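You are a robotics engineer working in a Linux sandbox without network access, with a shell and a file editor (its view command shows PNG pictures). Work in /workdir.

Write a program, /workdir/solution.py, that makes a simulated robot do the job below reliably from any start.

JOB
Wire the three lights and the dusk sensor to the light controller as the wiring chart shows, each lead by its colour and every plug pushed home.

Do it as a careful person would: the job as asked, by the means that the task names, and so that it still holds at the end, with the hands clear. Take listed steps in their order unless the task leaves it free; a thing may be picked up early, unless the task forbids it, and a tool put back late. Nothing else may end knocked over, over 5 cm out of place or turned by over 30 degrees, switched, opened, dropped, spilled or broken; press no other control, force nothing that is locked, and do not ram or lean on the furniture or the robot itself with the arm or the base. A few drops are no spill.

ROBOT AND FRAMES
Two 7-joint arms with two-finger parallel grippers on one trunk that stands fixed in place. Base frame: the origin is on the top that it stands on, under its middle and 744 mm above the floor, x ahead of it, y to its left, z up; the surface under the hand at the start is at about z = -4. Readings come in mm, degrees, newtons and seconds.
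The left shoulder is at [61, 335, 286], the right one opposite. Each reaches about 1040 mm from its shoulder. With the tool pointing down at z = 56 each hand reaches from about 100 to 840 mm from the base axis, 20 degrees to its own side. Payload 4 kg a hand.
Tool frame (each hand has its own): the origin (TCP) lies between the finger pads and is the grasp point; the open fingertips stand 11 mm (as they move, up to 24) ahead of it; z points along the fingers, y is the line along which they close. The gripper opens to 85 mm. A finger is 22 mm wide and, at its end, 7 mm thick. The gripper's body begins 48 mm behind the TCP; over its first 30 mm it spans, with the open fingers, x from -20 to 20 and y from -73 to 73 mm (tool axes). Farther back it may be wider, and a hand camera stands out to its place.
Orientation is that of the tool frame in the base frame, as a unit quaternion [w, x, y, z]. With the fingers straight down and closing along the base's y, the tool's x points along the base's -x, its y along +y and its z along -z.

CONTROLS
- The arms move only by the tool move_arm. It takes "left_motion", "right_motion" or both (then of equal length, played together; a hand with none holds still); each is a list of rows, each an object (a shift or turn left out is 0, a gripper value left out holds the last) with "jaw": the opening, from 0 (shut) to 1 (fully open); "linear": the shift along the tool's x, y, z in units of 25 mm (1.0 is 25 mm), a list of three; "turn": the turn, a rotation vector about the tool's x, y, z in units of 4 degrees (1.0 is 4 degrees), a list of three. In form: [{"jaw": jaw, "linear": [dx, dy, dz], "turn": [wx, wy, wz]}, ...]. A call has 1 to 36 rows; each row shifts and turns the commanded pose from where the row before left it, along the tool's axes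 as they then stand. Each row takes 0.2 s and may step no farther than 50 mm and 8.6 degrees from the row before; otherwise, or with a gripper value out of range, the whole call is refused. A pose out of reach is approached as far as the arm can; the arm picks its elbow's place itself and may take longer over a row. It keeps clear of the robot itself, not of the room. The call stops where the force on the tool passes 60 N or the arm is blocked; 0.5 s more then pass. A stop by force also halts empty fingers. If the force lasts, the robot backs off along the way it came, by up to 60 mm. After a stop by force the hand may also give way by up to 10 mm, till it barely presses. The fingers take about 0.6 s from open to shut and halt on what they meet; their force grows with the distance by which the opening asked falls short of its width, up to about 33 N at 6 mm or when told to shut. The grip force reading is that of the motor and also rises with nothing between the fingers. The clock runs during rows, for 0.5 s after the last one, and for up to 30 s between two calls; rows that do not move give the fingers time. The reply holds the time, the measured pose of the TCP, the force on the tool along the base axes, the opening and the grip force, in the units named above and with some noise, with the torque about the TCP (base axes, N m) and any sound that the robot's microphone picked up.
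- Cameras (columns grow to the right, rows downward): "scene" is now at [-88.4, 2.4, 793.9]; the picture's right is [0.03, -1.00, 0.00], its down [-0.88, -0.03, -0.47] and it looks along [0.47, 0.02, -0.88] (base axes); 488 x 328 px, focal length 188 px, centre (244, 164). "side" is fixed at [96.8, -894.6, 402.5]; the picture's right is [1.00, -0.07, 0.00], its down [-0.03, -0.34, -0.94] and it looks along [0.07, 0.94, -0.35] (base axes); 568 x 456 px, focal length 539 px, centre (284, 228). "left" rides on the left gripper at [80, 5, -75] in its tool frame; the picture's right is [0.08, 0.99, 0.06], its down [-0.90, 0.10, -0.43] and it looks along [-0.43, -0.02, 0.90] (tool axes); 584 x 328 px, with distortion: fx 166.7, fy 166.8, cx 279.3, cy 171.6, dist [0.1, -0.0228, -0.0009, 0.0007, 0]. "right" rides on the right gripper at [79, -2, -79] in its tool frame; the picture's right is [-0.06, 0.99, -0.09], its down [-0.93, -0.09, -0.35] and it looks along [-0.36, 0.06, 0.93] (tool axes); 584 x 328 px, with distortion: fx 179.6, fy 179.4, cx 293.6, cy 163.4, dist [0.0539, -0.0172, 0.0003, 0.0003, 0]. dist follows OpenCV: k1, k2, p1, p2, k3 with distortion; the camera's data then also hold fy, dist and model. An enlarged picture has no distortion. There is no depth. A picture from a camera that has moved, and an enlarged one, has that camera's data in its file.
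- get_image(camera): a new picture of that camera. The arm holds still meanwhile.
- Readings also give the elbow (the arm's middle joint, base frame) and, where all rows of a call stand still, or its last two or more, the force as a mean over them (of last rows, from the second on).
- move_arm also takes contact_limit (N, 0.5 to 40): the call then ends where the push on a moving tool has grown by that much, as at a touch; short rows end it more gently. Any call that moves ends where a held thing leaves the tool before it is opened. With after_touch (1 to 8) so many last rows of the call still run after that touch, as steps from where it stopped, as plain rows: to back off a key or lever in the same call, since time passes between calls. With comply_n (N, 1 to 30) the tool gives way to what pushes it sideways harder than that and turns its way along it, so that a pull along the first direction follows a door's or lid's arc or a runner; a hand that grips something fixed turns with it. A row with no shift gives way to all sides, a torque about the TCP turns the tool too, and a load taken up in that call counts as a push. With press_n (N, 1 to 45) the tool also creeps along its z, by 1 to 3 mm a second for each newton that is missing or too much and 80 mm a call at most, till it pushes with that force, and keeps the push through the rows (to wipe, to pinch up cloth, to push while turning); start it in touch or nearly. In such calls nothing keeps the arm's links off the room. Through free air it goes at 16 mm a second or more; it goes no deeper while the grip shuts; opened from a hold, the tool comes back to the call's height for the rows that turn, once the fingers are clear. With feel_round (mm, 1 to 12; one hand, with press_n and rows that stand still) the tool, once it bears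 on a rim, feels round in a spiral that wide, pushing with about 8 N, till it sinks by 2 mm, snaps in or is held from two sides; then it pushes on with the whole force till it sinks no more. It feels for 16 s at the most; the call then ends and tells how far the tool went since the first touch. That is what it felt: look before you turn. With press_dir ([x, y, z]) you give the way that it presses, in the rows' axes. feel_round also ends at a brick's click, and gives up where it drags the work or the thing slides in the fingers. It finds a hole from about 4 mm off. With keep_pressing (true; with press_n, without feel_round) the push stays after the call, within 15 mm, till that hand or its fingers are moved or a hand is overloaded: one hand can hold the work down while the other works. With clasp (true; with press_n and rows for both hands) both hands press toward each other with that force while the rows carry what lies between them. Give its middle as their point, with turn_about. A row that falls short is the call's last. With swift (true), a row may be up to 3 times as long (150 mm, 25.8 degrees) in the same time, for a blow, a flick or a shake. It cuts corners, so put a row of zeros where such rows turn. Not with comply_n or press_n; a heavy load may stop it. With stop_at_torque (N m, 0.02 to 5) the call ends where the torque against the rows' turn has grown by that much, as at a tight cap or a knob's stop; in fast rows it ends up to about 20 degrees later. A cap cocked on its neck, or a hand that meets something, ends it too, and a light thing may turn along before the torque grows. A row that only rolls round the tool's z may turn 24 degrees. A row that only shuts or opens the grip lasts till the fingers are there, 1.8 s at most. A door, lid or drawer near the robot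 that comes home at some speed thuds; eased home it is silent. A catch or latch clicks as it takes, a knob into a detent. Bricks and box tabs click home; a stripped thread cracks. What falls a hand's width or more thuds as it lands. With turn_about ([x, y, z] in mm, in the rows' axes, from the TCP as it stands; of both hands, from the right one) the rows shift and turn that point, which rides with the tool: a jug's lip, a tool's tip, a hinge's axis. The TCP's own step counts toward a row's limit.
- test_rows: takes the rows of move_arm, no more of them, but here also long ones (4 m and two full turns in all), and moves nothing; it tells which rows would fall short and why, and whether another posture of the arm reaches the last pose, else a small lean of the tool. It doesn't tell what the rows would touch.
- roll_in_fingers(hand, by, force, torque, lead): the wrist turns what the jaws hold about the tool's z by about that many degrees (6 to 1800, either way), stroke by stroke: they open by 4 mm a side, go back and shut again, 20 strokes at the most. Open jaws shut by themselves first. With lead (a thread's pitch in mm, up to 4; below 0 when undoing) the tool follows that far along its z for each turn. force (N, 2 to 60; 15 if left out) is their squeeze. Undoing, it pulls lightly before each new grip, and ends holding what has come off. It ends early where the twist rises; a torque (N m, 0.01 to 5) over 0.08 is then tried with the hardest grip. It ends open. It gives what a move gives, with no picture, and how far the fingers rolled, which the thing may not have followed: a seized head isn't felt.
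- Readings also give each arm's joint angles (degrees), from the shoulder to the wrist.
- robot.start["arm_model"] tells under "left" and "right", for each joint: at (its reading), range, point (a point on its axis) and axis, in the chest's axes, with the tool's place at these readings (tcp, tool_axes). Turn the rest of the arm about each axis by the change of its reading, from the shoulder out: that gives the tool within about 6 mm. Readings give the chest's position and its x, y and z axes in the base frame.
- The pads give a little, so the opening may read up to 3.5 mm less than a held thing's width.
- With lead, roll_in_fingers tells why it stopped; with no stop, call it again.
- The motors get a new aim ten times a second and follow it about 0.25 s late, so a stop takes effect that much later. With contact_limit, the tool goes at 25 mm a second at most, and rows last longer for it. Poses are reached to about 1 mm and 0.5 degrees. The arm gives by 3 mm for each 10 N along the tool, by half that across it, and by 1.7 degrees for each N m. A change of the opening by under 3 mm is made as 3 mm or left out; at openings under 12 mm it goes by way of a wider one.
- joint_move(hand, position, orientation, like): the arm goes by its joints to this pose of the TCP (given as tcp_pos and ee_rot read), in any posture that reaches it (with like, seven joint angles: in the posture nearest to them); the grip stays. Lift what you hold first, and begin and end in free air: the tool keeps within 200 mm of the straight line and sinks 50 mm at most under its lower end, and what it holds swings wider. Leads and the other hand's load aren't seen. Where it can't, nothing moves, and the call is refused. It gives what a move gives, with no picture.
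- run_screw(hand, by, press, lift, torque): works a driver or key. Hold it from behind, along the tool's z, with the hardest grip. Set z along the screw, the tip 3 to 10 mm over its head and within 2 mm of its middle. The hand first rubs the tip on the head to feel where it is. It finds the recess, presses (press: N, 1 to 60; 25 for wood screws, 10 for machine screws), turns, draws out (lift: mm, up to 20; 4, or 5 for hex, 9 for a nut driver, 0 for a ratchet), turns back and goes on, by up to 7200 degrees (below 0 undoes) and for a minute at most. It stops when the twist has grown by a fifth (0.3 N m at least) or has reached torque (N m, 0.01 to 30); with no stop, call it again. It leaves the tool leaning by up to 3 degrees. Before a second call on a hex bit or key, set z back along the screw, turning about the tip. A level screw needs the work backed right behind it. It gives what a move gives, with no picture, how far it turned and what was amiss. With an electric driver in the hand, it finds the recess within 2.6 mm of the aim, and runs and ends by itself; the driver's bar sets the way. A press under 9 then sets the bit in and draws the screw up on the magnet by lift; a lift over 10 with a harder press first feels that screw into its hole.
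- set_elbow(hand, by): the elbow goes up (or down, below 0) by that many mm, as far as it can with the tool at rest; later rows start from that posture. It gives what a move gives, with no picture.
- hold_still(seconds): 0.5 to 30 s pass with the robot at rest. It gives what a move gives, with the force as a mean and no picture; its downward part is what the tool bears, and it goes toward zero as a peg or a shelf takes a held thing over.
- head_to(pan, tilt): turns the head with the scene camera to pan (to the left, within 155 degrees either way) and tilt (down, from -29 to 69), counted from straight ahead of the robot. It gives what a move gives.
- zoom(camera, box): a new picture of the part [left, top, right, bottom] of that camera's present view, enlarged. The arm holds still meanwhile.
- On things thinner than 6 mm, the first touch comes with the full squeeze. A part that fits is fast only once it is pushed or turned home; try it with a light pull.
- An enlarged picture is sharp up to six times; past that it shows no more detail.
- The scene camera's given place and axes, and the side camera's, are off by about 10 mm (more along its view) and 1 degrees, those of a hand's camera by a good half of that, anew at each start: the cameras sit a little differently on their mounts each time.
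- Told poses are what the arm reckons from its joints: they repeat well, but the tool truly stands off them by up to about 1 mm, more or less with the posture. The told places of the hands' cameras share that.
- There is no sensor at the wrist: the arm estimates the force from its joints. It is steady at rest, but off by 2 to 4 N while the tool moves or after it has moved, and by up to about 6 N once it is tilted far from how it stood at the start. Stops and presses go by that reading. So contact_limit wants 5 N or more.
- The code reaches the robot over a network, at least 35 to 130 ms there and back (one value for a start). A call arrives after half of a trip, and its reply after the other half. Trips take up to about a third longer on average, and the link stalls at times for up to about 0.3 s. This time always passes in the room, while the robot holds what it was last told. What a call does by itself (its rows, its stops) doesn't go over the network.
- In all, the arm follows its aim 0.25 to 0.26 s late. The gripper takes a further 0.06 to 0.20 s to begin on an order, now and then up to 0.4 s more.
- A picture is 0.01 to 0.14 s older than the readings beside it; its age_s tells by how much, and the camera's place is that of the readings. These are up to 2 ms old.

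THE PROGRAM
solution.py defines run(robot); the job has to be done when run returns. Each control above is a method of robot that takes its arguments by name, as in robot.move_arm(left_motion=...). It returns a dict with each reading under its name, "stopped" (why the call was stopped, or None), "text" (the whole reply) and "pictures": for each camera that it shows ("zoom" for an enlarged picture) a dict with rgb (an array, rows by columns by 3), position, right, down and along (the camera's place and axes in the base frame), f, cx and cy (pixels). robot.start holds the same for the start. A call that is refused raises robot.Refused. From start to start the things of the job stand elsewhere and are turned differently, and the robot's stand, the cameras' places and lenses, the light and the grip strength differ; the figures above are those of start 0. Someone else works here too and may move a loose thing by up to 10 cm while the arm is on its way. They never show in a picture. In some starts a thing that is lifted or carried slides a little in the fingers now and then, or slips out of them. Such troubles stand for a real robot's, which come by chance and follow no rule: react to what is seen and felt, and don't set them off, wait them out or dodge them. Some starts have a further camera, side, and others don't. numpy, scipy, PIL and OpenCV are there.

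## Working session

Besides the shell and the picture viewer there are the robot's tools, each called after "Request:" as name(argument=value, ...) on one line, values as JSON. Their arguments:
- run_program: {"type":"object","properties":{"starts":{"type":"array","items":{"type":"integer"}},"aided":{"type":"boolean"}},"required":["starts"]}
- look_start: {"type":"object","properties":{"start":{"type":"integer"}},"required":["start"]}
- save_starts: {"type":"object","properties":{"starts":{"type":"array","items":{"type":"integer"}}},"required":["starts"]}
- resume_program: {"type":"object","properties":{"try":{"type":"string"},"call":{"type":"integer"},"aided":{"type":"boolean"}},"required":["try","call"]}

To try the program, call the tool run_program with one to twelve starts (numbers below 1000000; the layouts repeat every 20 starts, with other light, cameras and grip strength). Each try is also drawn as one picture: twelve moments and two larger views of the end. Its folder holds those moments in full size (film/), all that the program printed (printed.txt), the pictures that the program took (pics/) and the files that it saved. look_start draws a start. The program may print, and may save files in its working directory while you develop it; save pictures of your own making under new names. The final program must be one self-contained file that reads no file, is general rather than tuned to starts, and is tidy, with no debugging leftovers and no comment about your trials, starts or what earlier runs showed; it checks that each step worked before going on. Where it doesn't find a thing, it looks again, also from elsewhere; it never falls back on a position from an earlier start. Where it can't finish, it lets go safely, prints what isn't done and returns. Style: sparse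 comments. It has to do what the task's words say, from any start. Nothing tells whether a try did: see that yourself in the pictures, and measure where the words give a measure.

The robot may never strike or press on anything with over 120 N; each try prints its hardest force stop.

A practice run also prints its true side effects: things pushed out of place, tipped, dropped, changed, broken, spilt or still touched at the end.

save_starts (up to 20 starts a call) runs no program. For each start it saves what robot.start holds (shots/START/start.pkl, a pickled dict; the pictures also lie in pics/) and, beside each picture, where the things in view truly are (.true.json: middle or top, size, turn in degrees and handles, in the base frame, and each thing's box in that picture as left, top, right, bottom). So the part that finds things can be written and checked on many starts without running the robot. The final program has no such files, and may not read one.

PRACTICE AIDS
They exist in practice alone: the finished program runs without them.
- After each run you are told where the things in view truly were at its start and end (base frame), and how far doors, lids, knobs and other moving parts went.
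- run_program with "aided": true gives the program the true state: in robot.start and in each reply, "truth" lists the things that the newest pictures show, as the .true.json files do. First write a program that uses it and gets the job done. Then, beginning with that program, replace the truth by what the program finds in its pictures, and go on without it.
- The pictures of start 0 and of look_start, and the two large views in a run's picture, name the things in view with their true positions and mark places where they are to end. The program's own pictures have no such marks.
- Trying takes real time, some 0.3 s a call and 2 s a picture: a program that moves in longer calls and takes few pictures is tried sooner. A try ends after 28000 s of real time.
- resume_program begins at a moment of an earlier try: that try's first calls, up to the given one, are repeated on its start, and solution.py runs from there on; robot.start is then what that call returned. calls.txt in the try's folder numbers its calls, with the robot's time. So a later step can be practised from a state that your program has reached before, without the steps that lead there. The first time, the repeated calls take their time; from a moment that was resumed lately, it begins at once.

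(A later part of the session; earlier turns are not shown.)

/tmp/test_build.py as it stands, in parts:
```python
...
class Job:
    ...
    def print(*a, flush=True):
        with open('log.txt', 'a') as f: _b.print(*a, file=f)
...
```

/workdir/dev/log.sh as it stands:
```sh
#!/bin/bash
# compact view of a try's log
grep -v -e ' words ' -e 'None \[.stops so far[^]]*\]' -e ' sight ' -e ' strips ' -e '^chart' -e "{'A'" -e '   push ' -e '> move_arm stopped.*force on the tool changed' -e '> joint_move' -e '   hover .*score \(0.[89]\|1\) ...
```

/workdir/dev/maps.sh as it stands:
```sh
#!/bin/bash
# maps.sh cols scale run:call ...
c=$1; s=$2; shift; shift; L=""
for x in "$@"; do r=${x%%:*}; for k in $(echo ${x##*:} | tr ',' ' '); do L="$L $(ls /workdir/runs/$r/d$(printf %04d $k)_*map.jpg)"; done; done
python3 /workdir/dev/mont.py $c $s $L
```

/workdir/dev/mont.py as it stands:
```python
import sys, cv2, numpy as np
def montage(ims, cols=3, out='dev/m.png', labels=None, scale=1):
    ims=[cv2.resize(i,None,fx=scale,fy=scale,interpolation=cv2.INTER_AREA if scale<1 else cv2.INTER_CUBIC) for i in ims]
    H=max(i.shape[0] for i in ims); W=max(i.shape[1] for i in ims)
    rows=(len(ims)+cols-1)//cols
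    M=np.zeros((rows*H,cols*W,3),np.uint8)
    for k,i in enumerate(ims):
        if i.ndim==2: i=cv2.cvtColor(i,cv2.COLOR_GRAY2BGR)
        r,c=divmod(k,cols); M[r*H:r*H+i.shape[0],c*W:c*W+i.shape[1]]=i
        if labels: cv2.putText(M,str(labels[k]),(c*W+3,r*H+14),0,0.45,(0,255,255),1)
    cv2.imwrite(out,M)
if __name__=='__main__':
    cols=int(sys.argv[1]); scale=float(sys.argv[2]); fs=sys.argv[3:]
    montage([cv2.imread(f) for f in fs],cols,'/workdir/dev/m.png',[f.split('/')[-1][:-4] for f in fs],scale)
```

```bash
cd /workdir && cat src/i_plans.py
```

```text
# ---------------------------------------------------------------- planning moves

@dataclass
class End:
    """An end of a lead: its loose plug if that was seen, the cord's run from it, and where wired leads lie on that."""
    colour: str
    socket: str
    partner: str
    plug: Plug
    run: np.ndarray
    covers: np.ndarray
    wrapped: float

    def snag(self, k, goals, paid_out=0):
        """How far a lead on top is dragged along when the run's point k is taken to a goal."""
        run, arc = self.run, arc_lengths(self.run)
        onward = goals[..., None, :] - run[self.covers]
        back = unit(run[np.where(self.covers < k, 0, -1)] - run[self.covers])
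        free = np.abs(arc[self.covers] - arc[k]) + paid_out
        return (np.minimum((onward * back).sum(-1), length(onward) - free + 70) * (free > -35)).max(-1, initial=0)


@dataclass
class Move:
    """Tool poses and postures, from hovering over a thing to the end of its way; grip is the tool in the thing's frame."""
    arm: Arm
    grip: tuple
    poses: list
    cost: float
    postures: np.ndarray
    plug: Plug = None

    @property
    def spot(self):
        return compose(self.poses[1], inverse(self.grip))[0]

    @property
    def slant(self):
        return np.degrees(np.arccos(-self.grip[1][2, 2]))


def grip_on(thickness, tilt, flip, lean=0, back=0):
    """A grip from above, tilted back and leaning aside, with the fingers' lowest corner just over the table."""
    R = spin(X, lean) @ spin(Y, -tilt) @ DOWN @ spin(Z, flip)
    corner = np.abs(R[2, :2]) @ [11, thickness / 2 + 11]
    return (1.6 + corner - thickness / 2) * Z - back * X - finger_reach(thickness) * R[:, 2], R


def squared(grip):
    """The grip once the pads have centred the plug and turned it flat against them."""
    p, R = inverse(grip)
    pin, left = unit(R[:, 0] * [1, 0, 1]), Y * np.sign(R[1, 1])
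    return inverse((p * [1, 0, 1], np.column_stack([pin, left, np.cross(pin, left)])))


def hovering(pose):
    """The pose drawn back so that the hand's camera sees past the fingers."""
    return pose[0] + pose[1] @ [-25, 0, -90], pose[1]


def sweep(keys, grip, step):
    """Tool poses that take a held thing through keys of place, yaw and roll."""
    keys = np.array(keys)
    counts = np.maximum(length(np.diff(keys[:, :3], axis=0)), 3 * length(np.diff(keys[:, 3:], axis=0))) // step + 2
    states = np.vstack([keys[:1]] + [np.linspace(a, b, int(count))[1:] for a, b, count in zip(keys, keys[1:], counts)])
    return compose((states[:, :3], spin(Z, states[:, 3]) @ spin(X, states[:, 4])), grip)


class Planner:
    """Works out moves that both keep clear of everything and suit one of the arms."""

    def __init__(self, site):
        self.site, self.rig = site, site.rig
        self.random = np.random.default_rng(0)
        self.litter, self.shunned, self.pads, self.known = [], [], {}, {}

    def avoid(self, plugs):
        self.litter = [(plug.middle, plug.turn.T, plug.width * np.array([1.2, 0.5, 0.5]) - 4) for plug in plugs]
        self.known = {}

    def setbacks(self, point):
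        """How many moves that began about here have failed."""
        return sum(length(point - spot) < 20 for spot in self.shunned)

    def clearance(self, p, R):
        room = self.rig.room
        return self.rig.hand_clearance(p, R, 28, Space(room.balls, room.boxes + self.litter)).min()

    def fetching(self, keys, grip, whim=0):
        """The move that takes a thing through the keys and leaves it, or None."""
        ends = sweep(keys[:1], grip, 15), sweep(keys[-1:], grip, 15)
        parts = *ends, *map(hovering, ends), sweep(keys, grip, 15)
        arms = [arm for arm in self.rig.arms.values() if all(arm.kin.spans(*part) for part in parts)]
        if not arms or any(self.clearance(*part) < 3 for part in parts):
            return None
        poses = list(zip(*sweep(keys, grip, 46)))
        poses = [hovering(poses[0]), *poses, hovering(poses[-1])]
        move = min((Move(arm, grip, poses, *arm.thread(poses)) for arm in arms), key=lambda move: move.cost + whim * self.random.random())
        return move if move.cost < 130 + whim else None

    def touching(self, table):
        """A move down to a bare spot of the table."""
        spots = self.site.bench.at(*np.mgrid[-260:-50:20, -300:301:20]).reshape(-1, 3)
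        bare = np.minimum(table.elbow_room(None, spots), table.read(ndimage.distance_transform_edt(table.seen), spots))
        bare = np.min([bare] + [length(spots - plug.middle) - 20 for plug in table.plugs], 0)
        for spot, yaw in itertools.product(sorted(spots[bare > 24], key=lambda spot: length(spot - self.site.bench.at(-130))), (0, 90, 270)):
            if move := self.fetching([[*spot + 8 * Z, heading(self.site.bench.inward) + yaw, 0]], grip_on(0, 0, 0)):
                return move
        raise Trouble('no bare spot of the table is in reach')

    def crossings(self, arm, start, end, grip, room, anchor):
        """Yields keys from one to another that stay in front of the fittings, off the stand and within the cord's reach."""
        bench = self.site.bench
        lane = -50 - min(length((end - start)[:2]) / 5, 40)
        for rise in np.linspace(0, 1, 200) ** 0.6 * 400:
            spread = min(rise / 140, 1)
            shares = np.sort(np.clip([[0.25], [0.75]] + spread * self.random.normal(0, [0.25, 0.7, 0.7], (2, 3)), 0, 1), 0)
            vias = start + shares[:, [0, 0, 0, 1, 2]] * (end - start)
            vias[:, :3] -= np.maximum(bench.local(vias[:, :3])[:, :1] - lane, 0) * bench.inward
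            vias += spread * self.random.normal(0, [35, 35, 0, 10, 10], (2, 5))
            vias[:, 2] += rise * self.random.random() * self.random.uniform(0.5, 1, 2)
            keys = [start, *vias, end]
            p, R = sweep(keys, grip, 15)
            track = compose((p, R), inverse(grip))[0]
            if (arm.kin.spans(p, R) and bench.local(track)[:, 0].max() < max(bench.local(start[:3])[0] + 1, -25)
                    and (anchor is None or length(track - anchor).max() < max(length(track[0] - anchor) + 5, 420))
                    and not self.site.wrap_length(track) and self.rig.stand.distance(track * [1, 1, 0] + 80 * Z).min() > 12
                    and self.clearance(p, R) > room):
                yield keys

    def entries(self, name, grip, lean):
        """The ways into a socket with a grip, the plug being rolled about its pin: roll, room, arm and keys."""
        socket, width = self.site.sockets[name], self.site.width
        for roll in range(-65, 66, 5):
            seat, gate = (np.array([*socket.at(-back), heading(socket.inward), roll - lean]) for back in (width, 1.6 * width + 9))
            over = gate + [*spin(socket.inward, roll) @ (32 * Z), 0, 0]
            way = sweep([over, gate, seat, over], grip, 20)
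            arms = [arm for arm in self.rig.arms.values() if arm.kin.spans(*way)]
            if arms and (room := self.clearance(*way)) > 0.5:
                yield from ((roll, room, arm, [over, gate, seat]) for arm in arms)

    def suits(self, arm, keys, grip):
        """Whether an arm has postures for a short way."""
        way = arm.hand, np.array(keys).tobytes(), grip[1].tobytes()
        if way not in self.known:
            self.known[way] = np.isfinite(arm.thread(list(zip(*sweep(keys, grip, 46))))[0])
        return self.known[way]

    def plugging(self, end, whim):
        """A move that takes a plug to just in front of its socket, or None."""
        plug, socket, partner = end.plug, self.site.sockets[end.socket], self.site.seated.get(end.partner)
        # The plug is turned the way that leaves the cord in an open loop.
        outward = heading(socket.inward) + 90 * np.sign(-socket.local(self.site.sockets[end.partner].origin)[1])
        first = np.array([*plug.middle, outward + wrap(heading(plug.pin) - outward), 0])
        lifted = first + [0, 0, 45, 0, 0]
        options = []
        for tilt, flip, lean in itertools.product(range(0, 41, 5), (0, 180), (0, -8, 8)):
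            grip, shape = grip_on(self.site.width, tilt, flip, lean, 2.5 - tilt / 20), (end.socket, tilt, flip, lean)
            rise = sweep([first, lifted], grip, 46)
            arms = [arm for arm in self.rig.arms.values() if arm.kin.spans(*rise) and arm.kin.spans(*hovering(rise))]
            if arms and (below := min(self.clearance(*rise), self.clearance(*hovering(rise)))) > 2:
                if shape not in self.known:
                    self.known[shape] = list(self.entries(end.socket, grip, lean))
                for roll, room, arm, entry in self.known[shape]:
                    penalty = abs(tilt - 22) + flip / 6 + 0.6 * abs(roll) + 5 * abs(lean) + 12 * max(5 - room, 5 - below, 0)
                    options += [(penalty + whim * self.random.random(), arm, flip, grip, min(room, below), entry)] * (arm in arms)
        best, tries = None, Counter()
        for penalty, arm, flip, grip, room, entry in sorted(options, key=lambda option: option[0]):
            kind = arm.hand, flip, entry[0][4] // 20
            if tries.total() > 20 or best and best.cost < penalty + 25 + 10 * tries.total():
                break
            if tries[kind] < 4 and self.suits(arm, [first, lifted], grip) and self.suits(arm, entry, grip):
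                tries[kind] += 1
                for keys in itertools.islice(self.crossings(arm, lifted, entry[0], grip, min(room - 0.1, 8), partner and partner.tail), 3):
                    poses = list(zip(*sweep([first, *keys, *entry[1:]], grip, 46)))
                    poses.insert(0, hovering(poses[0]))
                    cost, postures = arm.thread(poses)
                    if cost < np.inf:
                        braced = arm.bracing(postures[-1], poses[-1], socket.inward, self.site.push)[-1]
                        cost += 6 * max(self.site.push - arm.strength(braced, socket.inward), 0)
                    if cost + penalty < (best.cost if best else np.inf):
                        best = Move(arm, grip, poses[:-1], cost + penalty, postures[:-1], plug)
                        break
        return best

    def plugging_cost(self, end, place, yaw):
        plug = Plug(end.colour, np.append(place[:2], self.rig.table + self.site.width / 2), spin(Z, yaw), self.site.width)
        move = self.plugging(replace(end, plug=plug), 0)
        return min(move.cost, 200) if move else np.inf

    def launch_pads(self, end):
        """Places and yaws on the table from which a plug can be taken to its socket."""
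        bench, key = self.site.bench, (end.socket, *self.site.seated)
        if key not in self.pads:
            spots = itertools.product(bench.at(*np.mgrid[-240:-79:80, -450:451:75]).reshape(-1, 3), heading(bench.inward) + np.arange(0, 360, 45))
            self.pads[key] = np.array([(*place, yaw) for place, yaw in spots if self.plugging_cost(end, place, yaw) < np.inf])
            dbg('  pads', end.socket, len(self.pads[key]))
        return self.pads[key]

    def holds(self, end, table):
        """Places along a lead where it can be taken, each with its worth and with the plug there, if any."""
        run, arc, seated = end.run, arc_lengths(end.run), self.site.seated
        free = ndimage.minimum_filter1d(table.elbow_room(end.colour, run), 9)
        free = np.min([free] + [length(run - plug.middle) - 32 for plug in table.plugs], 0)
        plain = ndimage.maximum_filter1d(table.distance([end.colour], run), 7) < 4
        lying = (arc >= 150 * (end.socket in seated)) & (arc < arc[-1] - 150 * (end.partner in seated))
        holds = [(k, free[k], None) for k in np.flatnonzero(plain & (free > 8) & lying)[::4]]
        holds += [(k, table.elbow_room(end.colour, run[k]) - 10, plug)
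                  for k in (0, len(run) - 1) for plug in table.plugs if length(plug.middle - run[k]) < 8]
        return [(k, 5 * min(room, 18) - 150 * self.setbacks(run[k]), plug) for k, room, plug in holds
                if arc[k] >= 1.1 * end.wrapped and self.setbacks(run[k]) < 2]

    def pulls(self, end, k, table, whim):
        """Ways to draw a lead from a place on it: worth, goal, swing, and where the plug then lies and points."""
        site, run, arc = self.site, end.run, arc_lengths(end.run)
        along, socket = unit(np.gradient(run, axis=0) * [1, 1, 0]), site.sockets[end.socket]
        choices = range(-120, 121, 15) if k else range(0, 360, 15), (60, 110, 170, 240, 320), (0,) if k else range(-135, 136, 45)
        turn, far, swing = np.array(list(itertools.product(*choices))).T
        goals = run[k] + far[:, None] * apply(spin(Z, turn), along[k])
        # The plug follows the cord's run until the cord is straight.
        bend = np.searchsorted(arc, end.wrapped) if end.wrapped else max(k - 25, 0)
        gain, behind = length(goals - run[bend]) - (arc[k] - arc[bend]), unit((run[bend] - goals) * [1, 1, 0])
        reached, following = np.minimum(np.searchsorted(arc, gain), len(run) - 1), (gain < arc[bend])[:, None]
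        places = np.where(following, run[reached], goals + arc[k] * behind)
        if k:
            swing = np.clip(wrap(heading(-behind.T) - heading(along[k])), -70, 70)
        yaws = heading(np.where(following, -along[reached], behind).T) if k else heading(-along[0]) + swing
        paid_out = np.where(end.covers < k, -gain[:, None], np.maximum(cdist(goals, run[end.covers]) - arc[end.covers] + arc[k], 0))
        worth = (np.where(gain < 1.2 * end.wrapped, gain - 1.2 * end.wrapped - 200, self.openness(places))
                 + 1.5 * np.minimum(table.elbow_room(end.colour, places), 40) - 0.15 * (far + arc[k]) - 0.3 * np.abs(swing)
                 - 8 * np.minimum(end.snag(k, goals), 40) - np.minimum(end.snag(0, socket.at(-35), paid_out), 100)
                 - 0.1 * length(places - socket.at(-130)) - site.overhang(goals) + whim * self.random.random(len(far)))
        allowed = (site.bench.local(goals)[:, 0] < -65) & (site.overhang(goals) < 35) & (gain > 35)
        if end.partner in site.seated:
            allowed &= length(goals - run[-1]) < max(arc[-1], 480) - arc[k] - 50
        else:
            # A cord is stiff enough to push its other plug along.
            rest = run[-1] - run[k]
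            pushed = goals + apply(spin(Z, swing), rest) if length(rest) < 200 else run[-1] + np.outer(np.maximum((goals - run[k]) @ unit(rest), 0), unit(rest))
            allowed &= site.overhang(pushed) <= max(site.overhang(run[-1]), 35)
        return zip(*[part[allowed] for part in (worth, goals, swing, places, yaws)])

    def towing(self, end, k, handle, goal, swing, grips, whim):
        """The move that takes a lead from a place on it to a goal, or None; grips keeps those found for each place."""
        if not end.wrapped and self.site.wrap_length(np.linspace(end.run[k], goal, 20)):
            return None
        first = np.array([*end.run[k], heading(handle.pin if handle else np.gradient(end.run, axis=0)[k]), 0])
        keys = [first, first + [0, 0, 45, 0, 0], *[[*goal + up * Z, first[3] + swing, 0] for up in (45, 12)]]
        if k not in grips:
            grips[k] = self.grips_at(first, handle)
        move = next(filter(None, (self.fetching(keys, grip, whim) for grip in grips[k])), None)
        return move and replace(move, plug=handle)

    def best_draw(self, end, options, whim):
        """The best of the draws that can be made, and whether the plug can be plugged in after it."""
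        best, top, sequels, grips, tries = (None, False), -np.inf, {}, {}, Counter()
        for worth, k, handle, goal, swing, place, yaw in sorted(options, key=lambda option: -option[0]):
            if worth < top + 45 or len(sequels) > 60:
                break
            move = tries[k] < (150 if handle else 25) and self.towing(end, k, handle, goal, swing, grips, whim)
            if not move:
                tries[k] += 1
                continue
            cell = tuple(np.round([*place[:2] / 50, yaw / 30]))
            if cell not in sequels:
                sequels[cell] = self.plugging_cost(end, place, yaw)
            worth -= 0.6 * min(sequels[cell], 300) + (1 if handle else 3) * max(move.slant - 8, 0)
            if worth > top:
                best, top = (move, sequels[cell] < np.inf), worth
                dbg_note = ('draw', end.colour, end.socket, 'at', int(arc_lengths(end.run)[k]), 'P' if handle else 'C', self.site.bench.local(end.run[k])[:2].round(), '>', self.site.bench.local(goal)[:2].round(), 'swing', int(swing), 'worth', int(worth), 'to', self.site.bench.local(place)[:2].round(), 'then', int(min(sequels[cell], 300)), 'snag', int(end.snag(k, goal)), dbg_move(move), len(sequels))
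        dbg(*dbg_note) if best[0] else 0
        return best

    def drawing(self, end, table, whim):
        """A move that takes the lead by its cord or by a plug and leaves this end easier to plug in, or None."""
        options = [(worth + gain, k, handle, *pull) for k, worth, handle in self.holds(end, table) for gain, *pull in self.pulls(end, k, table, whim)]
        move, ready = self.best_draw(end, options, whim)
        if ready or not move or end.wrapped:
            return move
        pads = self.launch_pads(end)
        if not len(pads):
            return None
        lacks = [(length(pads[:, :3] - place) + np.abs(wrap(pads[:, 3] - yaw))).min() for *_, place, yaw in options]
        return self.best_draw(end, [(worth - 1.5 * lack, *rest) for (worth, *rest), lack in zip(options, lacks)], whim)[0]

    def clearing(self, end, table, rims, whim):
        """A move that takes up a wired lead's slack so that it no longer reaches the rims, or None."""
        run, arc, options = end.run, arc_lengths(end.run), []
        steps = np.vstack([spin(Z, np.arange(0, 360, 20)) @ (far * X) for far in (30, 55, 85, 120, 160)])
        anchors = np.searchsorted(arc, [45, arc[-1] - 45])
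        for k, worth, _ in self.holds(end, table):
            goals, spans = run[k] + steps, np.abs(arc[anchors] - arc[k])
            shortfall = (cdist(goals, rims)[..., None] + cdist(rims, run[anchors]) - spans).min((1, 2))
            worths = (worth + 3 * np.minimum(shortfall, 60) - 0.3 * length(steps) - 2 * end.snag(k, goals)
                      + whim * self.random.random(len(goals)))
            allowed = (cdist(goals, run[anchors]) < spans - 28).all(1) & (self.site.bench.local(goals)[:, 0] < -65)
            options += [(worth, k, goal) for worth, goal in zip(worths[allowed], goals[allowed])]
        moves, grips = {}, {}
        for worth, k, goal in sorted(options, key=lambda option: -option[0]):
            if len(moves) < 5 and k not in moves and (move := self.towing(end, k, None, goal, 0, grips, whim)):
                dbg('clear', end.colour, int(arc[k]), self.site.bench.local(run[k])[:2].round(), '>', self.site.bench.local(goal)[:2].round(), 'worth', int(worth), dbg_move(move))
                moves[k] = worth - 2 * move.slant, move
        return max(moves.values(), key=lambda option: option[0], default=(0, None))[1]

    def openness(self, places):
        """How free and how well seen places on the table are; zero at best."""
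        rig = self.rig
        lacks = [140 - rig.stand.distance(places + 80 * Z), 1.6 * (self.site.bench.local(places)[:, 0] + 100),
                 0.15 * (320 - cdist(places, rig.posts[:2]).min(1)), 30 * rig.space(*HANDS).hides(rig.head.position, places),
                 2 * self.site.overhang(places)]
        return -np.maximum(lacks, 0).sum(0)

    def grips_at(self, key, plug):
        """A few grips by which an arm can lift a plug, or the cord, from a place."""
        shapes = itertools.product((0, 16, -16, 31, -31, 43, -43), (0, 180), (0, -8, 8, -16, 16, -24, 24) if plug else (0, -6, 6))
        grips = []
        for shape in sorted(shapes, key=lambda shape: abs(shape[0]) + 2 * abs(shape[2])):
            grip = grip_on(self.site.width if plug else 6, *shape)
            rise = [key, key + [0, 0, 45, 0, 0]]
            if len(grips) < 4 and abs(shape[0]) + 2 * abs(shape[2]) < 50 and self.clearance(*sweep(rise, grip, 46)) >= 3:
                grips += [grip] * any(self.suits(arm, rise, grip) for arm in self.rig.arms.values())
        return grips
```

```bash
cd /workdir && bash dev/maps.sh 3 0.42 031_start357:109,524,654,744,843,986,1047,1139,1231,1283,1368,1450 && python3 -c "
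from PIL import Image; print(Image.open('/workdir/dev/m.png').size)"; bash dev/log.sh 031_start357 150 | grep -v -e brace | head -52
```

```text
(1587, 788)
the left hand finds no place to look from
[109] snag B 0.0 False
[109] draw blue B at 549 P [-132 96] > [-97 333] s50 w-476 to [-263 -189] then 300 snag 0 r t-16 l0 c50 n11 h73 2
[157] snag B 0.0 False
[157] draw blue B at 125 C [-215 -84] > [-129 63] s-8 w-43 to [-180 -52] then 35 snag 0 l t-16F l0 c47 n9 h73 1
[192] snag B 0.0 True
[192] try blue B plug l t25 l0 c59 n12 h89
[243] snag POST 0.0 True
[243] try blue POST plug r t25 l8 r-8 c71 n7 h91
[293] snag STEP 124.46 False
[293] draw red STEP at 68 C [-59 291] > [-229 307] s-68 w-43 to [-163 325] then 40 snag 0 r t-16 l6 c63 n10 h74 1
[333] snag STEP 0.0 True
[333] try red STEP plug r t20 l0 r-20 c52 n9 h86
[379] snag A 0.0 False
[379] draw red A at 54 C [-116 -87] > [-124 83] s1 w-1 to [-120 28] then 32 snag 0 l t-16F l0 c36 n9 h73 1
[413] snag A 76.16 True
[413] draw red A at 0 P [-98 -62] > [-263 -21] s0 w25 to [-263 -21] then 44 snag 0 l t0 l-8 c91 n9 h73 1
[445] snag A 45.78 True
[445] try red A plug l t15 l0 r-5 c38 n12 h89
[493] snag SENSOR 0.0 False
[493] draw yellow SENSOR at 0 P [-64 -142] > [-149 5] s0 w-110 to [-149 5] then 124 snag 4 l t16 l8 c64 n9 h76 3
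[524] snag SENSOR 0.0 True
[524] try yellow SENSOR plug r t30F l-0 r35 c222 n24 h357
[566] hole 0.14 [0 2.8 -3 ]
[571] pushed 24.69 short 9.24 snap 0 off [-0.1 -0.5] strength 42.06
[575] hole 0.23 [0 2.8 -1.8]
[578] > move_arm  it sank and bears again, or is held from two sides
[585] pushed 46.42 short 3.2 snap 0 off [-1 3.6] strength 41.38
[591] hole 0.18 [0 2.8 -3 ]
[594] > move_arm  it sank and bears again, or is held from two sides
[600] pushed 52.99 short 3.25 snap 0 off [-1.2 3.7] strength 47.41
the yellow plug does not go into SENSOR
[654] snag SENSOR 0.0 True
[654] try yellow SENSOR plug r t30F l-0 r40 c222 n20 h347
there is no room for the fingers
[680] snag SENSOR 0.0 False
[680] draw yellow SENSOR at 0 P [-121 -42] > [-111 17] s-45 w-108 to [-111 17] then 114 snag 0 l t0 l-8 c44 n8 h87 10
there is no room for the fingers
[702] snag SENSOR 0.0 False
[702] draw yellow SENSOR at 131 P [-91 42] > [-93 212] s-23 w-117 to [-110 82] then 150 snag 0 l t0 l0 c29 n9 h71 1
[705] hover yellow score 0.77 fill 1.0 w 15.09 [-5.3 0.2 -1.2] [-1 -13 -4] true None
a cord lies over the yellow plug
[721] snag SENSOR 0.0 False
[721] draw yellow SENSOR at 123 P [-90 42] > [-92 212] s-22 w-294 to [-107 89] then 134 snag 0 l t0 l0 c26 n9 h71 1
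[724] hover yellow score 0.78 fill 1.0 w 15.08 [-5.1 0 -1.5] [-0.8 -12.8 -3.9] true None
a cord lies over the yellow plug
[744] snag SENSOR 0.0 False
[744] draw yellow SENSOR at 72 C [-107 -4] > [-171 85] s70 w-33 to [-144 17] then 139 snag 0 l t0 l0 c22 n10 h71 2
[779] snag SENSOR 0.0 False
[779] draw yellow SENSOR at 105 C [-80 -60] > [-236 8] s-64 w-8 to [-131 11] then 200 snag 0 l t0 l0 c75 n10 h71 2
[815] snag SPOT 0.0 False
[815] draw white SPOT at 0 P [-58 -282] > [-190 -483] s90 w-11 to [-190 -483] then 75 snag 0 r t-31 l8 c32 n11 h76 20
```

View /workdir/dev/m.png

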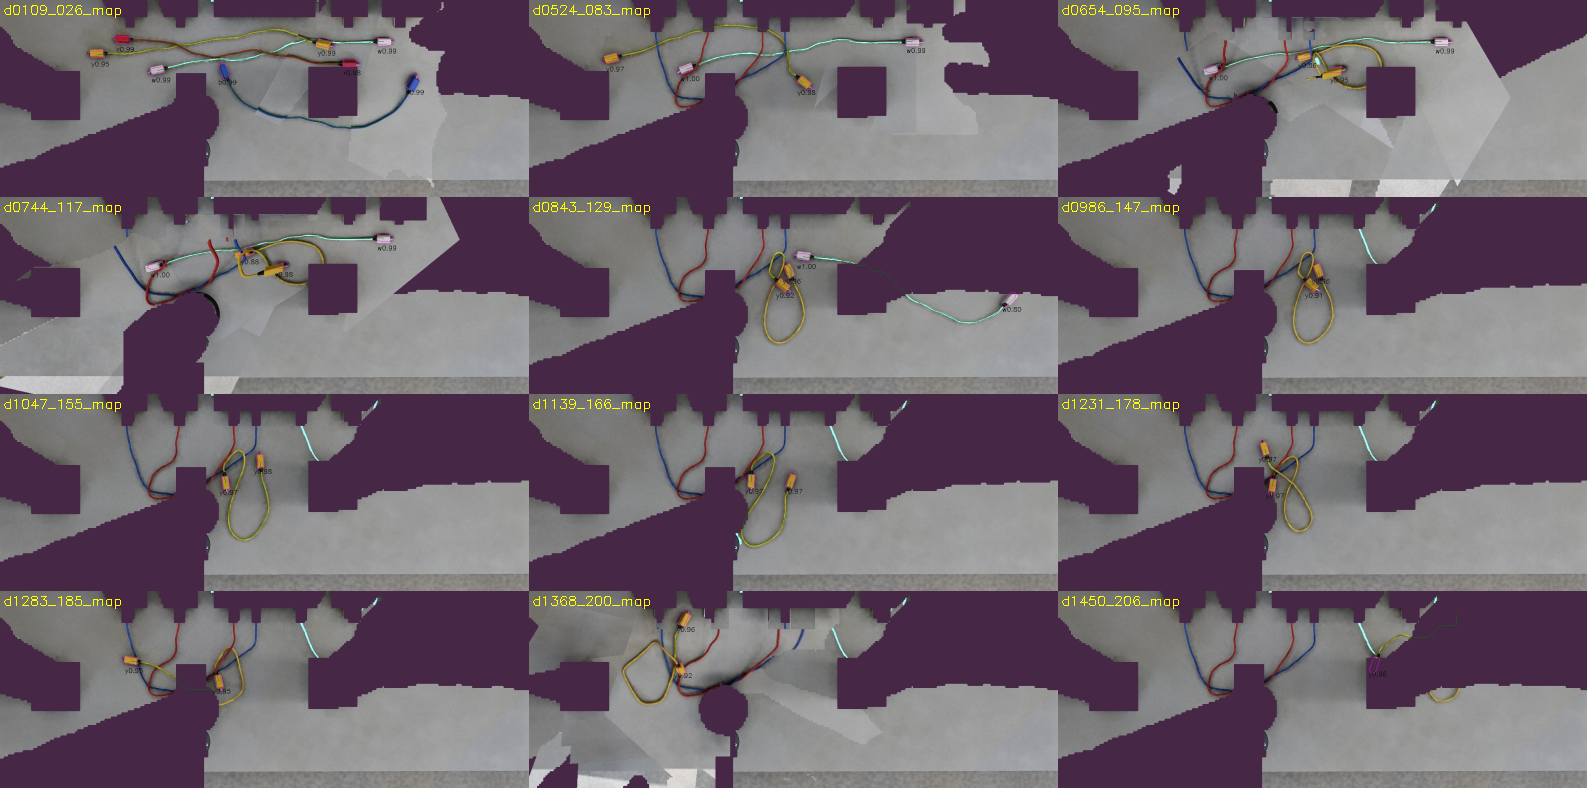

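```bash
cd /workdir && awk -F'[][ ]' '$2>=524 && $2<=640' runs/031_start357/log.txt | grep -v -e rank -e ' ends ' | cut -c1-170 | head -70; ls runs/031_start357 | grep -e '^d05[2-9]' -e '^d06[0-4]'
```

```text
[524 1016s]   snag SENSOR 0.0 True
[524 1016s] try yellow SENSOR plug r t30F l-0 r35 c222 n24 h357
[527 1032s]   hover yellow score 0.93 fill 1.0 w 15.12 [-0.5 -1.2 -0.1] [0.  0.6 2.6] true None
[527 1032s]   beside 0 inf
[532 1040s]   grip 0 15.5 [-1.3  1.3  2.3] [-0.1  0.   0.4]
[533 1042s]   resync [ -80.4  -43.5 -123.4  132.9  -35.6   60.4 -141.7] [ -86.   -39.2 -132.8  133.1  -31.    55.6 -149.1]
[536 1048s]   resync [ -63.8  -29.5 -119.3  127.5  -14.5   67.  -153.1] [ -58.   -36.  -108.3  127.3  -19.8   70.2 -143.6]
[539 1053s]   resync [ -34.   -24.6  -97.1  122.4   -3.5   77.5 -147.5] [ -34.   -46.4  -76.4  122.5  -15.8   83.6 -118.7]
[542 1060s]   resync [ -13.2  -42.9  -60.8  117.9   -4.6   86.5 -109.5] [-18.  -49.4 -56.5 118.2  -8.3  87.7 -99.6]
[544 1063s]   resync [ -9.2 -48.4 -48.2 115.6  -4.1  88.3 -92.3] [-14.  -52.7 -45.5 115.8  -7.   89.  -84.8]
[546 1067s]   resync [ -3.9 -53.  -35.3 121.4  -2.   84.9 -76.9] [-10.  -56.4 -32.8 121.4  -4.8  85.6 -68.7]
[548 1070s]   resync [  0.9 -56.1 -21.9 125.6   1.4  82.3 -62.1] [-14.  -60.8 -16.9 125.7  -4.6  83.  -43.4]
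[561 1100s]   brace 33.83 33.99
[562 1101s]   brace 33.99 34.88
[563 1102s]   brace 34.78 37.89
[564 1104s]   brace 37.83 43.25
[566 1105s]   held yellow score 0.98 fill 1.0 w 15.35 [0.1 0.8 0.3] [-0.4  0.6 -0.3] true None
[566 1105s]   hole 0.14 [ 0.   2.8 -3. ]
[568 1107s]   push 0.12 short 9.85 F [ 0.   1.3 -0.8] turn 0.27
[569 1108s]   push 6.31 short 9.25 F [ 0.   0.9 -0.1] turn 0.35
[570 1109s]   push 15.5 short 9.05 F [-0.  -0.   0.7] turn 0.77
[571 1110s]   push 24.69 short 9.24 F [-0.  -0.9  0.1] turn 0.32
[571 1110s]   pushed 24.69 short 9.24 snap 0 off [-0.1 -0.5] strength 42.06
[575 1112s]   held yellow score 0.99 fill 1.0 w 15.3 [-0.1  0.5  0.3] [ 0.2  0.4 -0.2] true None
[575 1112s]   hole 0.23 [ 0.   2.8 -1.8]
[578 1123s]   > move_arm stopped in row 3 (right hand): it sank and bears again, or is held from two sides; the commanded pose is now the measured one ['the right tool we
[578 1123s]   push -1.7 short 4.98 F [-0.  -0.2  1. ] turn 3.43
[579 1124s]   push 10.11 short 5.79 F [ 0.   0.5 -2.1] turn 1.04
[580 1125s]   push 19.2 short 5.7 F [-0.  -0.1 -1.5] turn 0.6
[581 1126s]   push 25.61 short 4.69 F [ 0.   0.3 -1.4] turn 0.37
[582 1127s]   push 33.11 short 4.2 F [ 0.   0.2 -3.4] turn 0.24
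[583 1128s]   push 39.78 short 3.3 F [-0.  -1.5 -0.2] turn 0.24
[584 1129s]   push 42.75 short 3.2 F [-0.1 -4.3  0.1] turn 0.25
[585 1130s]   push 46.42 short 3.2 F [-0.1 -6.2  4.2] turn 0.35
[585 1130s]   pushed 46.42 short 3.2 snap 0 off [-1.   3.6] strength 41.38
[589 1134s]   brace 42.29 51.16
[591 1135s]   held yellow score 0.99 fill 1.0 w 15.26 [-0.3  0.4  0.3] [ 0.3  0.3 -0.1] true None
[591 1135s]   hole 0.18 [ 0.   2.8 -3. ]
[594 1148s]   > move_arm stopped in row 3 (right hand): it sank and bears again, or is held from two sides; the commanded pose is now the measured one ['the right tool we
[594 1148s]   push 2.61 short 4.75 F [ 0.   0.9 -2.6] turn 4.16
[595 1149s]   push 13.03 short 6.05 F [ 0.   2.2 -6.6] turn 1.09
[596 1150s]   push 23.41 short 5.95 F [0.  0.6 1.2] turn 0.42
[597 1151s]   push 30.5 short 4.85 F [-0.  -0.3  3.2] turn 0.42
[598 1152s]   push 39.31 short 4.65 F [ 0.   0.7 -0.1] turn 0.57
[599 1153s]   push 45.52 short 3.25 F [0.  0.9 0. ] turn 0.28
[600 1154s]   push 52.99 short 3.25 F [-0.  -1.2  0. ] turn 0.34
[600 1154s]   pushed 52.99 short 3.25 snap 0 off [-1.2  3.7] strength 47.41
[609 1163s]   resync [ 10.2 -41.3  62.9 121.    4.   71.1  43.2] [-42.   -7.8  49.3 120.8 -24.3  81.3  93.4]
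[611 1168s]   resync [-42.1 -15.1  42.3 115.3 -21.2  84.6  83.3] [-22.  -22.1  52.6 115.5 -15.1  80.7  72. ]
[614 1172s]   resync [-41.7 -39.8  27.  126.1 -13.4  78.7  46.6] [-26.  -45.3  27.6 126.1  -6.6  76.   30.6]
[616 1175s]   resync [-36.1 -52.1  16.  128.3  -9.6  79.1  20.9] [-22.  -54.9  14.  128.2  -3.8  77.3   5.2]
[618 1178s]   resync [-31.7 -60.2   2.9 128.2  -8.9  81.8  -3. ] [-18.  -60.2  -1.2 128.1  -3.6  80.  -19.3]
[620 1180s]   resync [-27.8 -64.1 -11.3 125.9  -9.8  85.2 -26.3] [-14.  -60.8 -16.9 125.7  -4.6  83.  -43.4]
[622 1183s]   resync [-23.9 -63.4 -26.3 121.7 -10.7  88.2 -50. ] [-10.  -56.4 -32.8 121.4  -4.8  85.6 -68.7]
[624 1186s]   resync [-20.1 -57.6 -42.  115.7 -10.1  90.5 -75.5] [-14.  -52.7 -45.5 115.8  -7.   89.  -84.8]
[626 1188s]   resync [-23.9 -56.3 -51.7 118.3 -11.9  89.9 -88.5] [-18.  -49.4 -56.5 118.2  -8.3  87.7 -99.6]
d0520_081_views.pkl
d0523_082_views.pkl
d0524_083_map.jpg
d0527_084_hover.jpg
d0527_085_hover.pkl
d0566_086_held.jpg
d0566_087_held.pkl
d0575_088_held.jpg
d0575_089_held.pkl
d0591_090_held.jpg
d0591_091_held.pkl
d0645_092_views.pkl
```

```bash
cd /workdir && python3 dev/mont.py 3 0.7 runs/031_start357/d0566_086_held.jpg runs/031_start357/d0591_090_held.jpg runs/031_start357/d14[23]*held.jpg; grep -n -e 'pushed' -e ' hole ' runs/031_start357/log.txt | tail -3 | cut -c1-150; grep -e "SENSOR" runs/031_start357/log.txt | head -8 | cut -c1-250; cat src/h_site.py
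```

```text
456:[969 1810s]   pushed 27.19 short 1.14 snap 1 off [-0.8  0.5] strength 49.54
612:[1426 2805s]   hole 0.95 [ 0.   0.5 -0.1]
620:[1433 2812s]   pushed 26.11 short 2.6 snap 1 off [-1.2  1.4] strength 38.75
[9 11s] words ('POST', 'STEP', 'SPOT', 'SENSOR') [[0.08, 0.87, 0.32, 0.27], [0.93, 0.02, 0.44, -0.05], [-0.16, 0.18, -0.08, 0.81], [0.42, 0.31, 0.94, -0.02]]
chart: {'red': ('A', 'STEP'), 'blue': ('B', 'POST'), 'yellow': ('C', 'SENSOR'), 'white': ('D', 'SPOT')}
[12 12s] words ('POST', 'STEP', 'SPOT', 'SENSOR') [[0.88, -0.11, 0.35, -0.12], [-0.05, 0.84, 0.22, 0.21]]
[14 12s] words ('POST', 'STEP', 'SPOT', 'SENSOR') [[0.28, 0.14, 0.81, -0.12]]
[16 18s] words ('POST', 'STEP', 'SPOT', 'SENSOR') [[0.87, -0.12, 0.35, -0.14], [-0.13, 0.73, 0.18, 0.14]]
[28 52s] words ('POST', 'STEP', 'SPOT', 'SENSOR') [[0.32, 0.2, 0.82, -0.08], [-0.21, 0.12, -0.12, 0.77]]
[28 52s] sight right -260 ['SPOT', 'SENSOR']
[49 123s] words ('POST', 'STEP', 'SPOT', 'SENSOR') [[0.92, -0.03, 0.41, -0.08], [0.07, 0.9, 0.3, 0.27]]
# ---------------------------------------------------------------- getting to know the bench

def attempt(step, *arguments):
    """Runs a step that may fail, and tells whether it worked."""
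    try:
        step(*arguments)
    except Trouble as trouble:
        print(trouble)
        return False
    return True


class Site:
    """Finds the controller, the chart and the sockets."""

    def __init__(self, rig):
        self.rig = rig
        self.bench = self.chart = None
        self.sightings, self.sockets, self.surveyed = [], {}, False
        self.seated, self.width, self.pushes = {}, 16.3, []

    @property
    def push(self):
        """The force that an arm should be good for, going by the plugs so far."""
        return max(self.pushes, default=28) + 9

    def survey(self):
        rig = self.rig
        if not attempt(self.find_controller):
            for arm in rig.arms.values():
                arm.slide(arm.foot + 310 * unit((arm.pose[0] - arm.foot) * [1, 1, 0]) + 520 * Z)
            rig.turn_head(300 * X)
            self.find_controller()
        self.furnish()
        for arm in rig.arms.values():
            attempt(arm.park)
        if not any(attempt(self.read_chart, left) for left in (0, 200, -200)):
            raise Trouble('the chart was not read')
        rig.turn_head(self.bench.at(-100))
        self.find_sockets()

    def find_controller(self):
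        rig = self.rig
        for share in itertools.product((0.5, 0.35, 0.65), repeat=2):
            strips = controller_strips(rig.enlarge('scene', share * rig.head.size, 2.8))
            if strips:
                strips = controller_strips(rig.enlarge('scene', rig.head.project(strips[0][1]), 3))
            dbg('strips', strips[:1])
            if strips and strips[0][0] < 1.3:
                _, middle, along = strips[0]
                inward = np.cross(Z, along) * np.sign(np.cross(Z, along) @ middle)
                self.bench = Frame(middle * [1, 1, 0] - 42 * inward + rig.table * Z, inward)
                return
        raise Trouble('the controller is not in view')

    def furnish(self):
        """Sets up what the arms keep clear of: the fittings, the zone behind them and the walls."""
        bench = self.bench
        boxes = [bench.box((start, 500), (-700, 700), (0, top)) for start, top in [(115, 130), (160, 210), (230, 310), (375, 2000)]]
        boxes += [bench.box((-900, 500), (645, 800), (0, 2000)), bench.box((-900, -720), (-1200, 800), (0, 2000))]
        if self.surveyed:
            boxes.append(bench.box((0, 100), (-120, 120), (0, bench.local(self.sockets['A'].origin)[2] + 45)))
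            for name, (top, *lamp) in SHAPES.items():
                socket = self.sockets[name]
                _, left, up = bench.local(socket.origin)
                boxes += [socket.box((0, 82), (-40, 40), (-up, top)), socket.box(*lamp), bench.box((-22, 0), (left - 12, left + 12), (0, 6))]
            boxes += [self.sockets[name].box((-46, 0), (-10, 10), (-10, 10)) for name in self.seated]
        else:
            boxes += [bench.box((-30, 115), span, (0, top)) for span, top in [((-440, -140), 215), ((-140, 140), 100), ((140, 440), 215)]]
        self.rig.room = Space(self.rig.stand.balls, self.rig.stand.boxes + boxes)

    def wrap_length(self, run):
        """How much cord from the run's start has to be drawn out from behind a post."""
        inward, left, _ = np.moveaxis((run[:, None] - self.rig.posts) @ self.bench.axes.T, -1, 0)
        behind = (inward[1:] < 0) & (left[1:] * left[:-1] <= 0)
        return arc_lengths(run)[1:][behind[:, behind.sum(0) % 2 == 1].any(1)].max(initial=0)

    def overhang(self, places):
        """How far places lie within the strip along the table's edges."""
        inward, left, _ = np.moveaxis(self.bench.local(places), -1, 0)
        return np.maximum(np.maximum(-inward - 280, np.abs(left) - 520), 0)

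    def read_chart(self, left):
        rig = self.rig
        rig.turn_head(self.bench.at(200, left, 100))
        wide = rig.look('scene', self.bench.corners((200, 330), (-380, 300), (60, 290)))
        bands = green_bands(wide, 250, 5)
        if not bands:
            raise Trouble('the chart is not in view')
        title = Frame(bands[0][1], self.bench.inward)
        half = bands[0][3] / 2 + 30
        self.chart = read_chart(rig.look('scene', title.at([30, 30, -130, -130], [-half, half] * 2, [30, 30, -230, -230])), title.inward)
        print('chart:', self.chart)

    def settle(self, sightings):
        self.rig.errors, front, holes, self.sightings = adjust(sightings, self.bench)
        self.sockets = {name: Frame(hole, front.inward) for name, hole in holes.items()}
        middle = front.local(holes['A'] / 2 + holes['D'] / 2)[1] if {'A', 'D'} <= set(holes) else 0
        self.bench = Frame(front.at(0, middle), front.inward)
        self.furnish()

    def sight(self, camera, left, names):
        front = Frame(self.bench.at(0, left, 40), self.bench.inward)
        view = self.rig.look(camera, front.corners((-15, 15), (-120, 120), (-25, 50)))
        seen = sight_sockets(self.rig.true(view), front, 145, names)
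        dbg('sight', camera, left, [name for name, _ in seen])
        if seen:
            self.settle(self.sightings + [Sighting(name, view, hole) for name, hole in seen])

    def align_head(self):
        """Sets the head's camera right by the sockets as the hands have found them."""
        self.rig.errors['scene'] = np.zeros(6)
        views = {left: self.rig.look('scene', self.bench.corners((-50, 50), (left - 150, left + 150), (0, 90))) for left in (260, 0, -260)}
        views = {name: views[min(views, key=lambda left: length(self.bench.at(0, left) - socket.origin))] for name, socket in self.sockets.items()}
        spotted = spot_sockets(views, self.sockets)
        names = {s.name for s in self.sightings if s.view.camera in HANDS}
        self.settle(spotted + [s for s in self.sightings if s.view.camera in HANDS or s.name not in names])

    def visit(self, arm, left, names, bearing, distance):
        points, outward = self.bench.at(-32, left + np.array([-60, 0, 60]), 70), -self.bench.inward
        arm.view_from(points, points[1] + distance * spin(Z, bearing) @ unit(Z + outward), outward)
        self.sight(arm.hand, left, names)

    def sure(self):
        """Whether each socket was seen twice and each hand's camera has seen enough to be set right."""
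        names, cameras = [s.name for s in self.sightings], [s.view.camera for s in self.sightings]
        return min(map(names.count, LETTERS + DEVICES)) >= 2 and min(map(cameras.count, HANDS)) >= 6

    def find_sockets(self):
        stations = [(260, DEVICES), (0, LETTERS), (-260, DEVICES)]
        for station in stations:
            self.sight('scene', *station)
        for bearing, (side, hand) in itertools.product((25, -10, 45), zip((1, -1), HANDS)):
            if self.sure():
                break
            arm = self.rig.arms[hand]
            for k, turn, distance in [(0, -side, 240), (1, 0, 320), (1, side, 180), (1, -side, 145), (2, -side, 210)]:
                attempt(self.visit, arm, *stations[::side][k], turn * bearing, distance)
            attempt(arm.park)
        if len(self.sockets) == 8 and sum(s.view.camera == 'scene' for s in self.sightings) < 7:
            self.align_head()
        if len(self.sockets) < 8:
            raise Trouble('not all sockets were found')
        self.surveyed = True
        self.furnish()
        dbg_sockets(self)
```

View /workdir/dev/m.png

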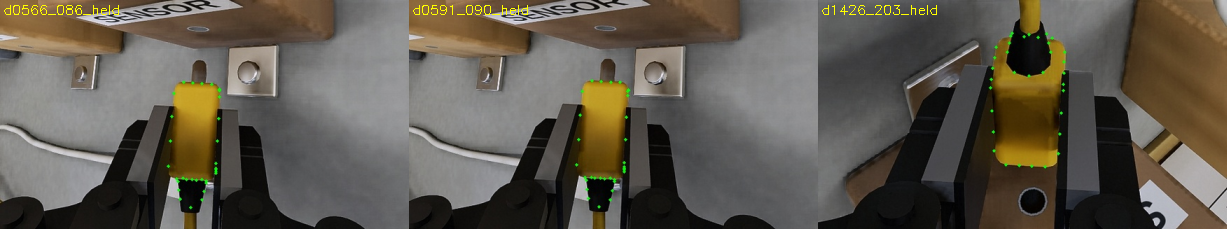

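```bash
cd /workdir && bash dev/log.sh 031_start377 150 | grep -v -e brace -e snag | awk '{print}' | tail -75; ls runs/031_start377 | grep map | tr '\n' ' ' | sed 's/_[0-9]*_map.jpg//g'
```

```text
the left hand was stopped:  touch
[2134] shake [160.3 -128.7 100.4] [1.5 -3.7 -6.4]
[2137] shake [160.6 -131.9 104.9] [1.4 -4 -6.4]
[2140] shake [161.1 -132.5 108.8] [0.9 -4.9 -5.5]
[2168] stray red 55.92 98.2
[2168] stray blue 61.21 61.21
[2174] stray yellow 19.38 0.0
[2174] stray white 31.56 31.56
[2175] clear yellow 433 [-122 -24] > [-80 12] w-4 l t0F l-0 c52 n7 h70
[2175] clear yellow 396 [-119 -60] > [-124 -31] w-16 l t0F l6 c82 n6 h71
[2175] clear yellow 181 [-135 -246] > [-112 -364] w-37 r t43 l0 c35 n8 h71
[2175] clear yellow 194 [-140 -234] > [-118 -352] w-38 r t43 l0 c38 n8 h71
[2175] clear yellow 384 [-117 -72] > [-169 -54] w-63 l t-16F l0 c37 n7 h72
the yellow cord is not where it was
[2200] stray red 55.92 98.2
[2200] stray blue 61.21 61.21
[2206] stray yellow 19.38 0.0
[2206] stray white 31.56 31.56
[2207] clear yellow 399 [-119 -57] > [-134 -31] w-9 l t0F l6 c83 n6 h71
[2207] clear yellow 181 [-135 -246] > [-112 -364] w-30 r t43 l0 c35 n8 h71
[2207] clear yellow 194 [-140 -234] > [-118 -352] w-33 r t43 l0 c38 n8 h71
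[2207] clear yellow 387 [-117 -69] > [-123 -40] w-37 l t-16 l0 c22 n6 h72
[2207] clear yellow 411 [-121 -45] > [-79 -9] w-129 l t-16 l0 c22 n7 h72
[2217] cord grip 0.0 [-0.6 0 -1.1] 1.44
the yellow cord was not gripped well
[2240] stray red 55.92 98.2
[2240] stray blue 61.21 61.21
[2247] stray yellow 19.42 0.0
[2247] stray white 31.56 31.56
[2248] clear yellow 194 [-140 -234] > [-117 -352] w-2 r t43 l0 c38 n8 h71
[2248] clear yellow 181 [-134 -246] > [-112 -364] w-21 r t43 l0 c35 n8 h71
[2248] clear yellow 432 [-122 -24] > [-117 6] w-138 l t0F l-0 c57 n6 h70
[2248] clear yellow 396 [-118 -60] > [-134 -34] w-146 l t0F l6 c92 n6 h71
[2248] clear yellow 384 [-116 -72] > [-102 -46] w-191 l t-16F l0 c24 n6 h72
the yellow cord is not where it was
[2273] stray red 55.92 98.2
[2273] stray blue 60.99 60.99
[2279] stray yellow 1.95 0.0
[2279] stray white 30.96 30.96
[2280] clear yellow 392 [-117 -78] > [-76 -42] w-14 l t-16F l-6 c45 n7 h73
[2280] clear yellow 404 [-119 -66] > [-92 -18] w-107 l t-16 l0 c23 n7 h72
[2280] clear yellow 464 [-125 -6] > [-116 48] w-123 l t0 l0 c23 n7 h70
[2280] clear yellow 452 [-125 -18] > [-98 30] w-125 l t0 l0 c27 n7 h70
[2280] clear yellow 206 [-145 -234] > [-115 -391] w-145 r t43 l0 c41 n9 h71
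the yellow cord is not where it was
[2306] stray red 55.92 98.2
[2306] stray blue 60.53 60.53
[2312] stray yellow 0.75 0.0
[2312] stray white 27.98 27.98
[2313] clear yellow 470 [-125 -0] > [-98 48] w27 l t0 l0 c21 n7 h70
[2313] clear yellow 446 [-124 -24] > [-115 30] w-82 l t0 l0 c31 n7 h70
[2313] clear yellow 196 [-143 -243] > [-113 -400] w-101 r t43 l0 c39 n9 h71
[2313] clear yellow 458 [-125 -12] > [-116 42] w-110 l t0 l0 c23 n7 h70
[2313] clear yellow 183 [-138 -255] > [-115 -373] w-119 r t43 l0 c36 n8 h71
the yellow cord is not where it was
[2339] stray red 55.92 98.2
[2339] stray blue 60.53 60.53
[2345] stray yellow 0.15 0.0
[2345] stray white 30.4 30.4
[2346] clear yellow 467 [-125 -3] > [-98 45] w-98 l t0 l0 c20 n7 h70
[2346] clear yellow 193 [-142 -246] > [-120 -364] w-182 r t43 l0 c37 n8 h71
[2346] clear yellow 206 [-145 -234] > [-84 -337] w-217 r t43 l0 c41 n8 h71
[2346] clear yellow 150 [-118 -282] > [-90 -329] w-251 r t31 l-6 c31 n7 h73
the yellow cord is not where it was
[2372] stray red 55.92 98.2
[2372] stray blue 60.53 60.53
[2378] stray yellow 0.75 0.0
[2378] stray white 30.4 30.4
[2379] clear yellow 446 [-124 -24] > [-152 23] w-70 l t0 l0 c28 n7 h70
[2379] clear yellow 183 [-138 -255] > [-115 -373] w-121 r t43 l0 c36 n8 h71
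[2379] clear yellow 196 [-143 -243] > [-113 -400] w-160 r t43 l0 c39 n9 h71
[2379] clear yellow 152 [-119 -279] > [-91 -326] w-303 r t31 l-6 c33 n7 h73
the yellow cord is not where it was
a lead may still lie against the robot
not done: the leads are not all laid clear of the robot
d0083 d0127 d0165 d0201 d0236 d0295 d0354 d0386 d0423 d0449 d0474 d0513 d0566 d0600 d0633 d0672 d0712 d0749 d0799 d0872 d0913 d0967 d1031 d1076 d1194 d1291 d1346 d1387 d1424 d1504 d1540 d1597 d1632 d1666 d1700 d1737 d1762 d1799 d1917 d1955 d2011 d2047 d2115 d2175 d2207 d2248 d2280 d2313 d2346 d2379 
```

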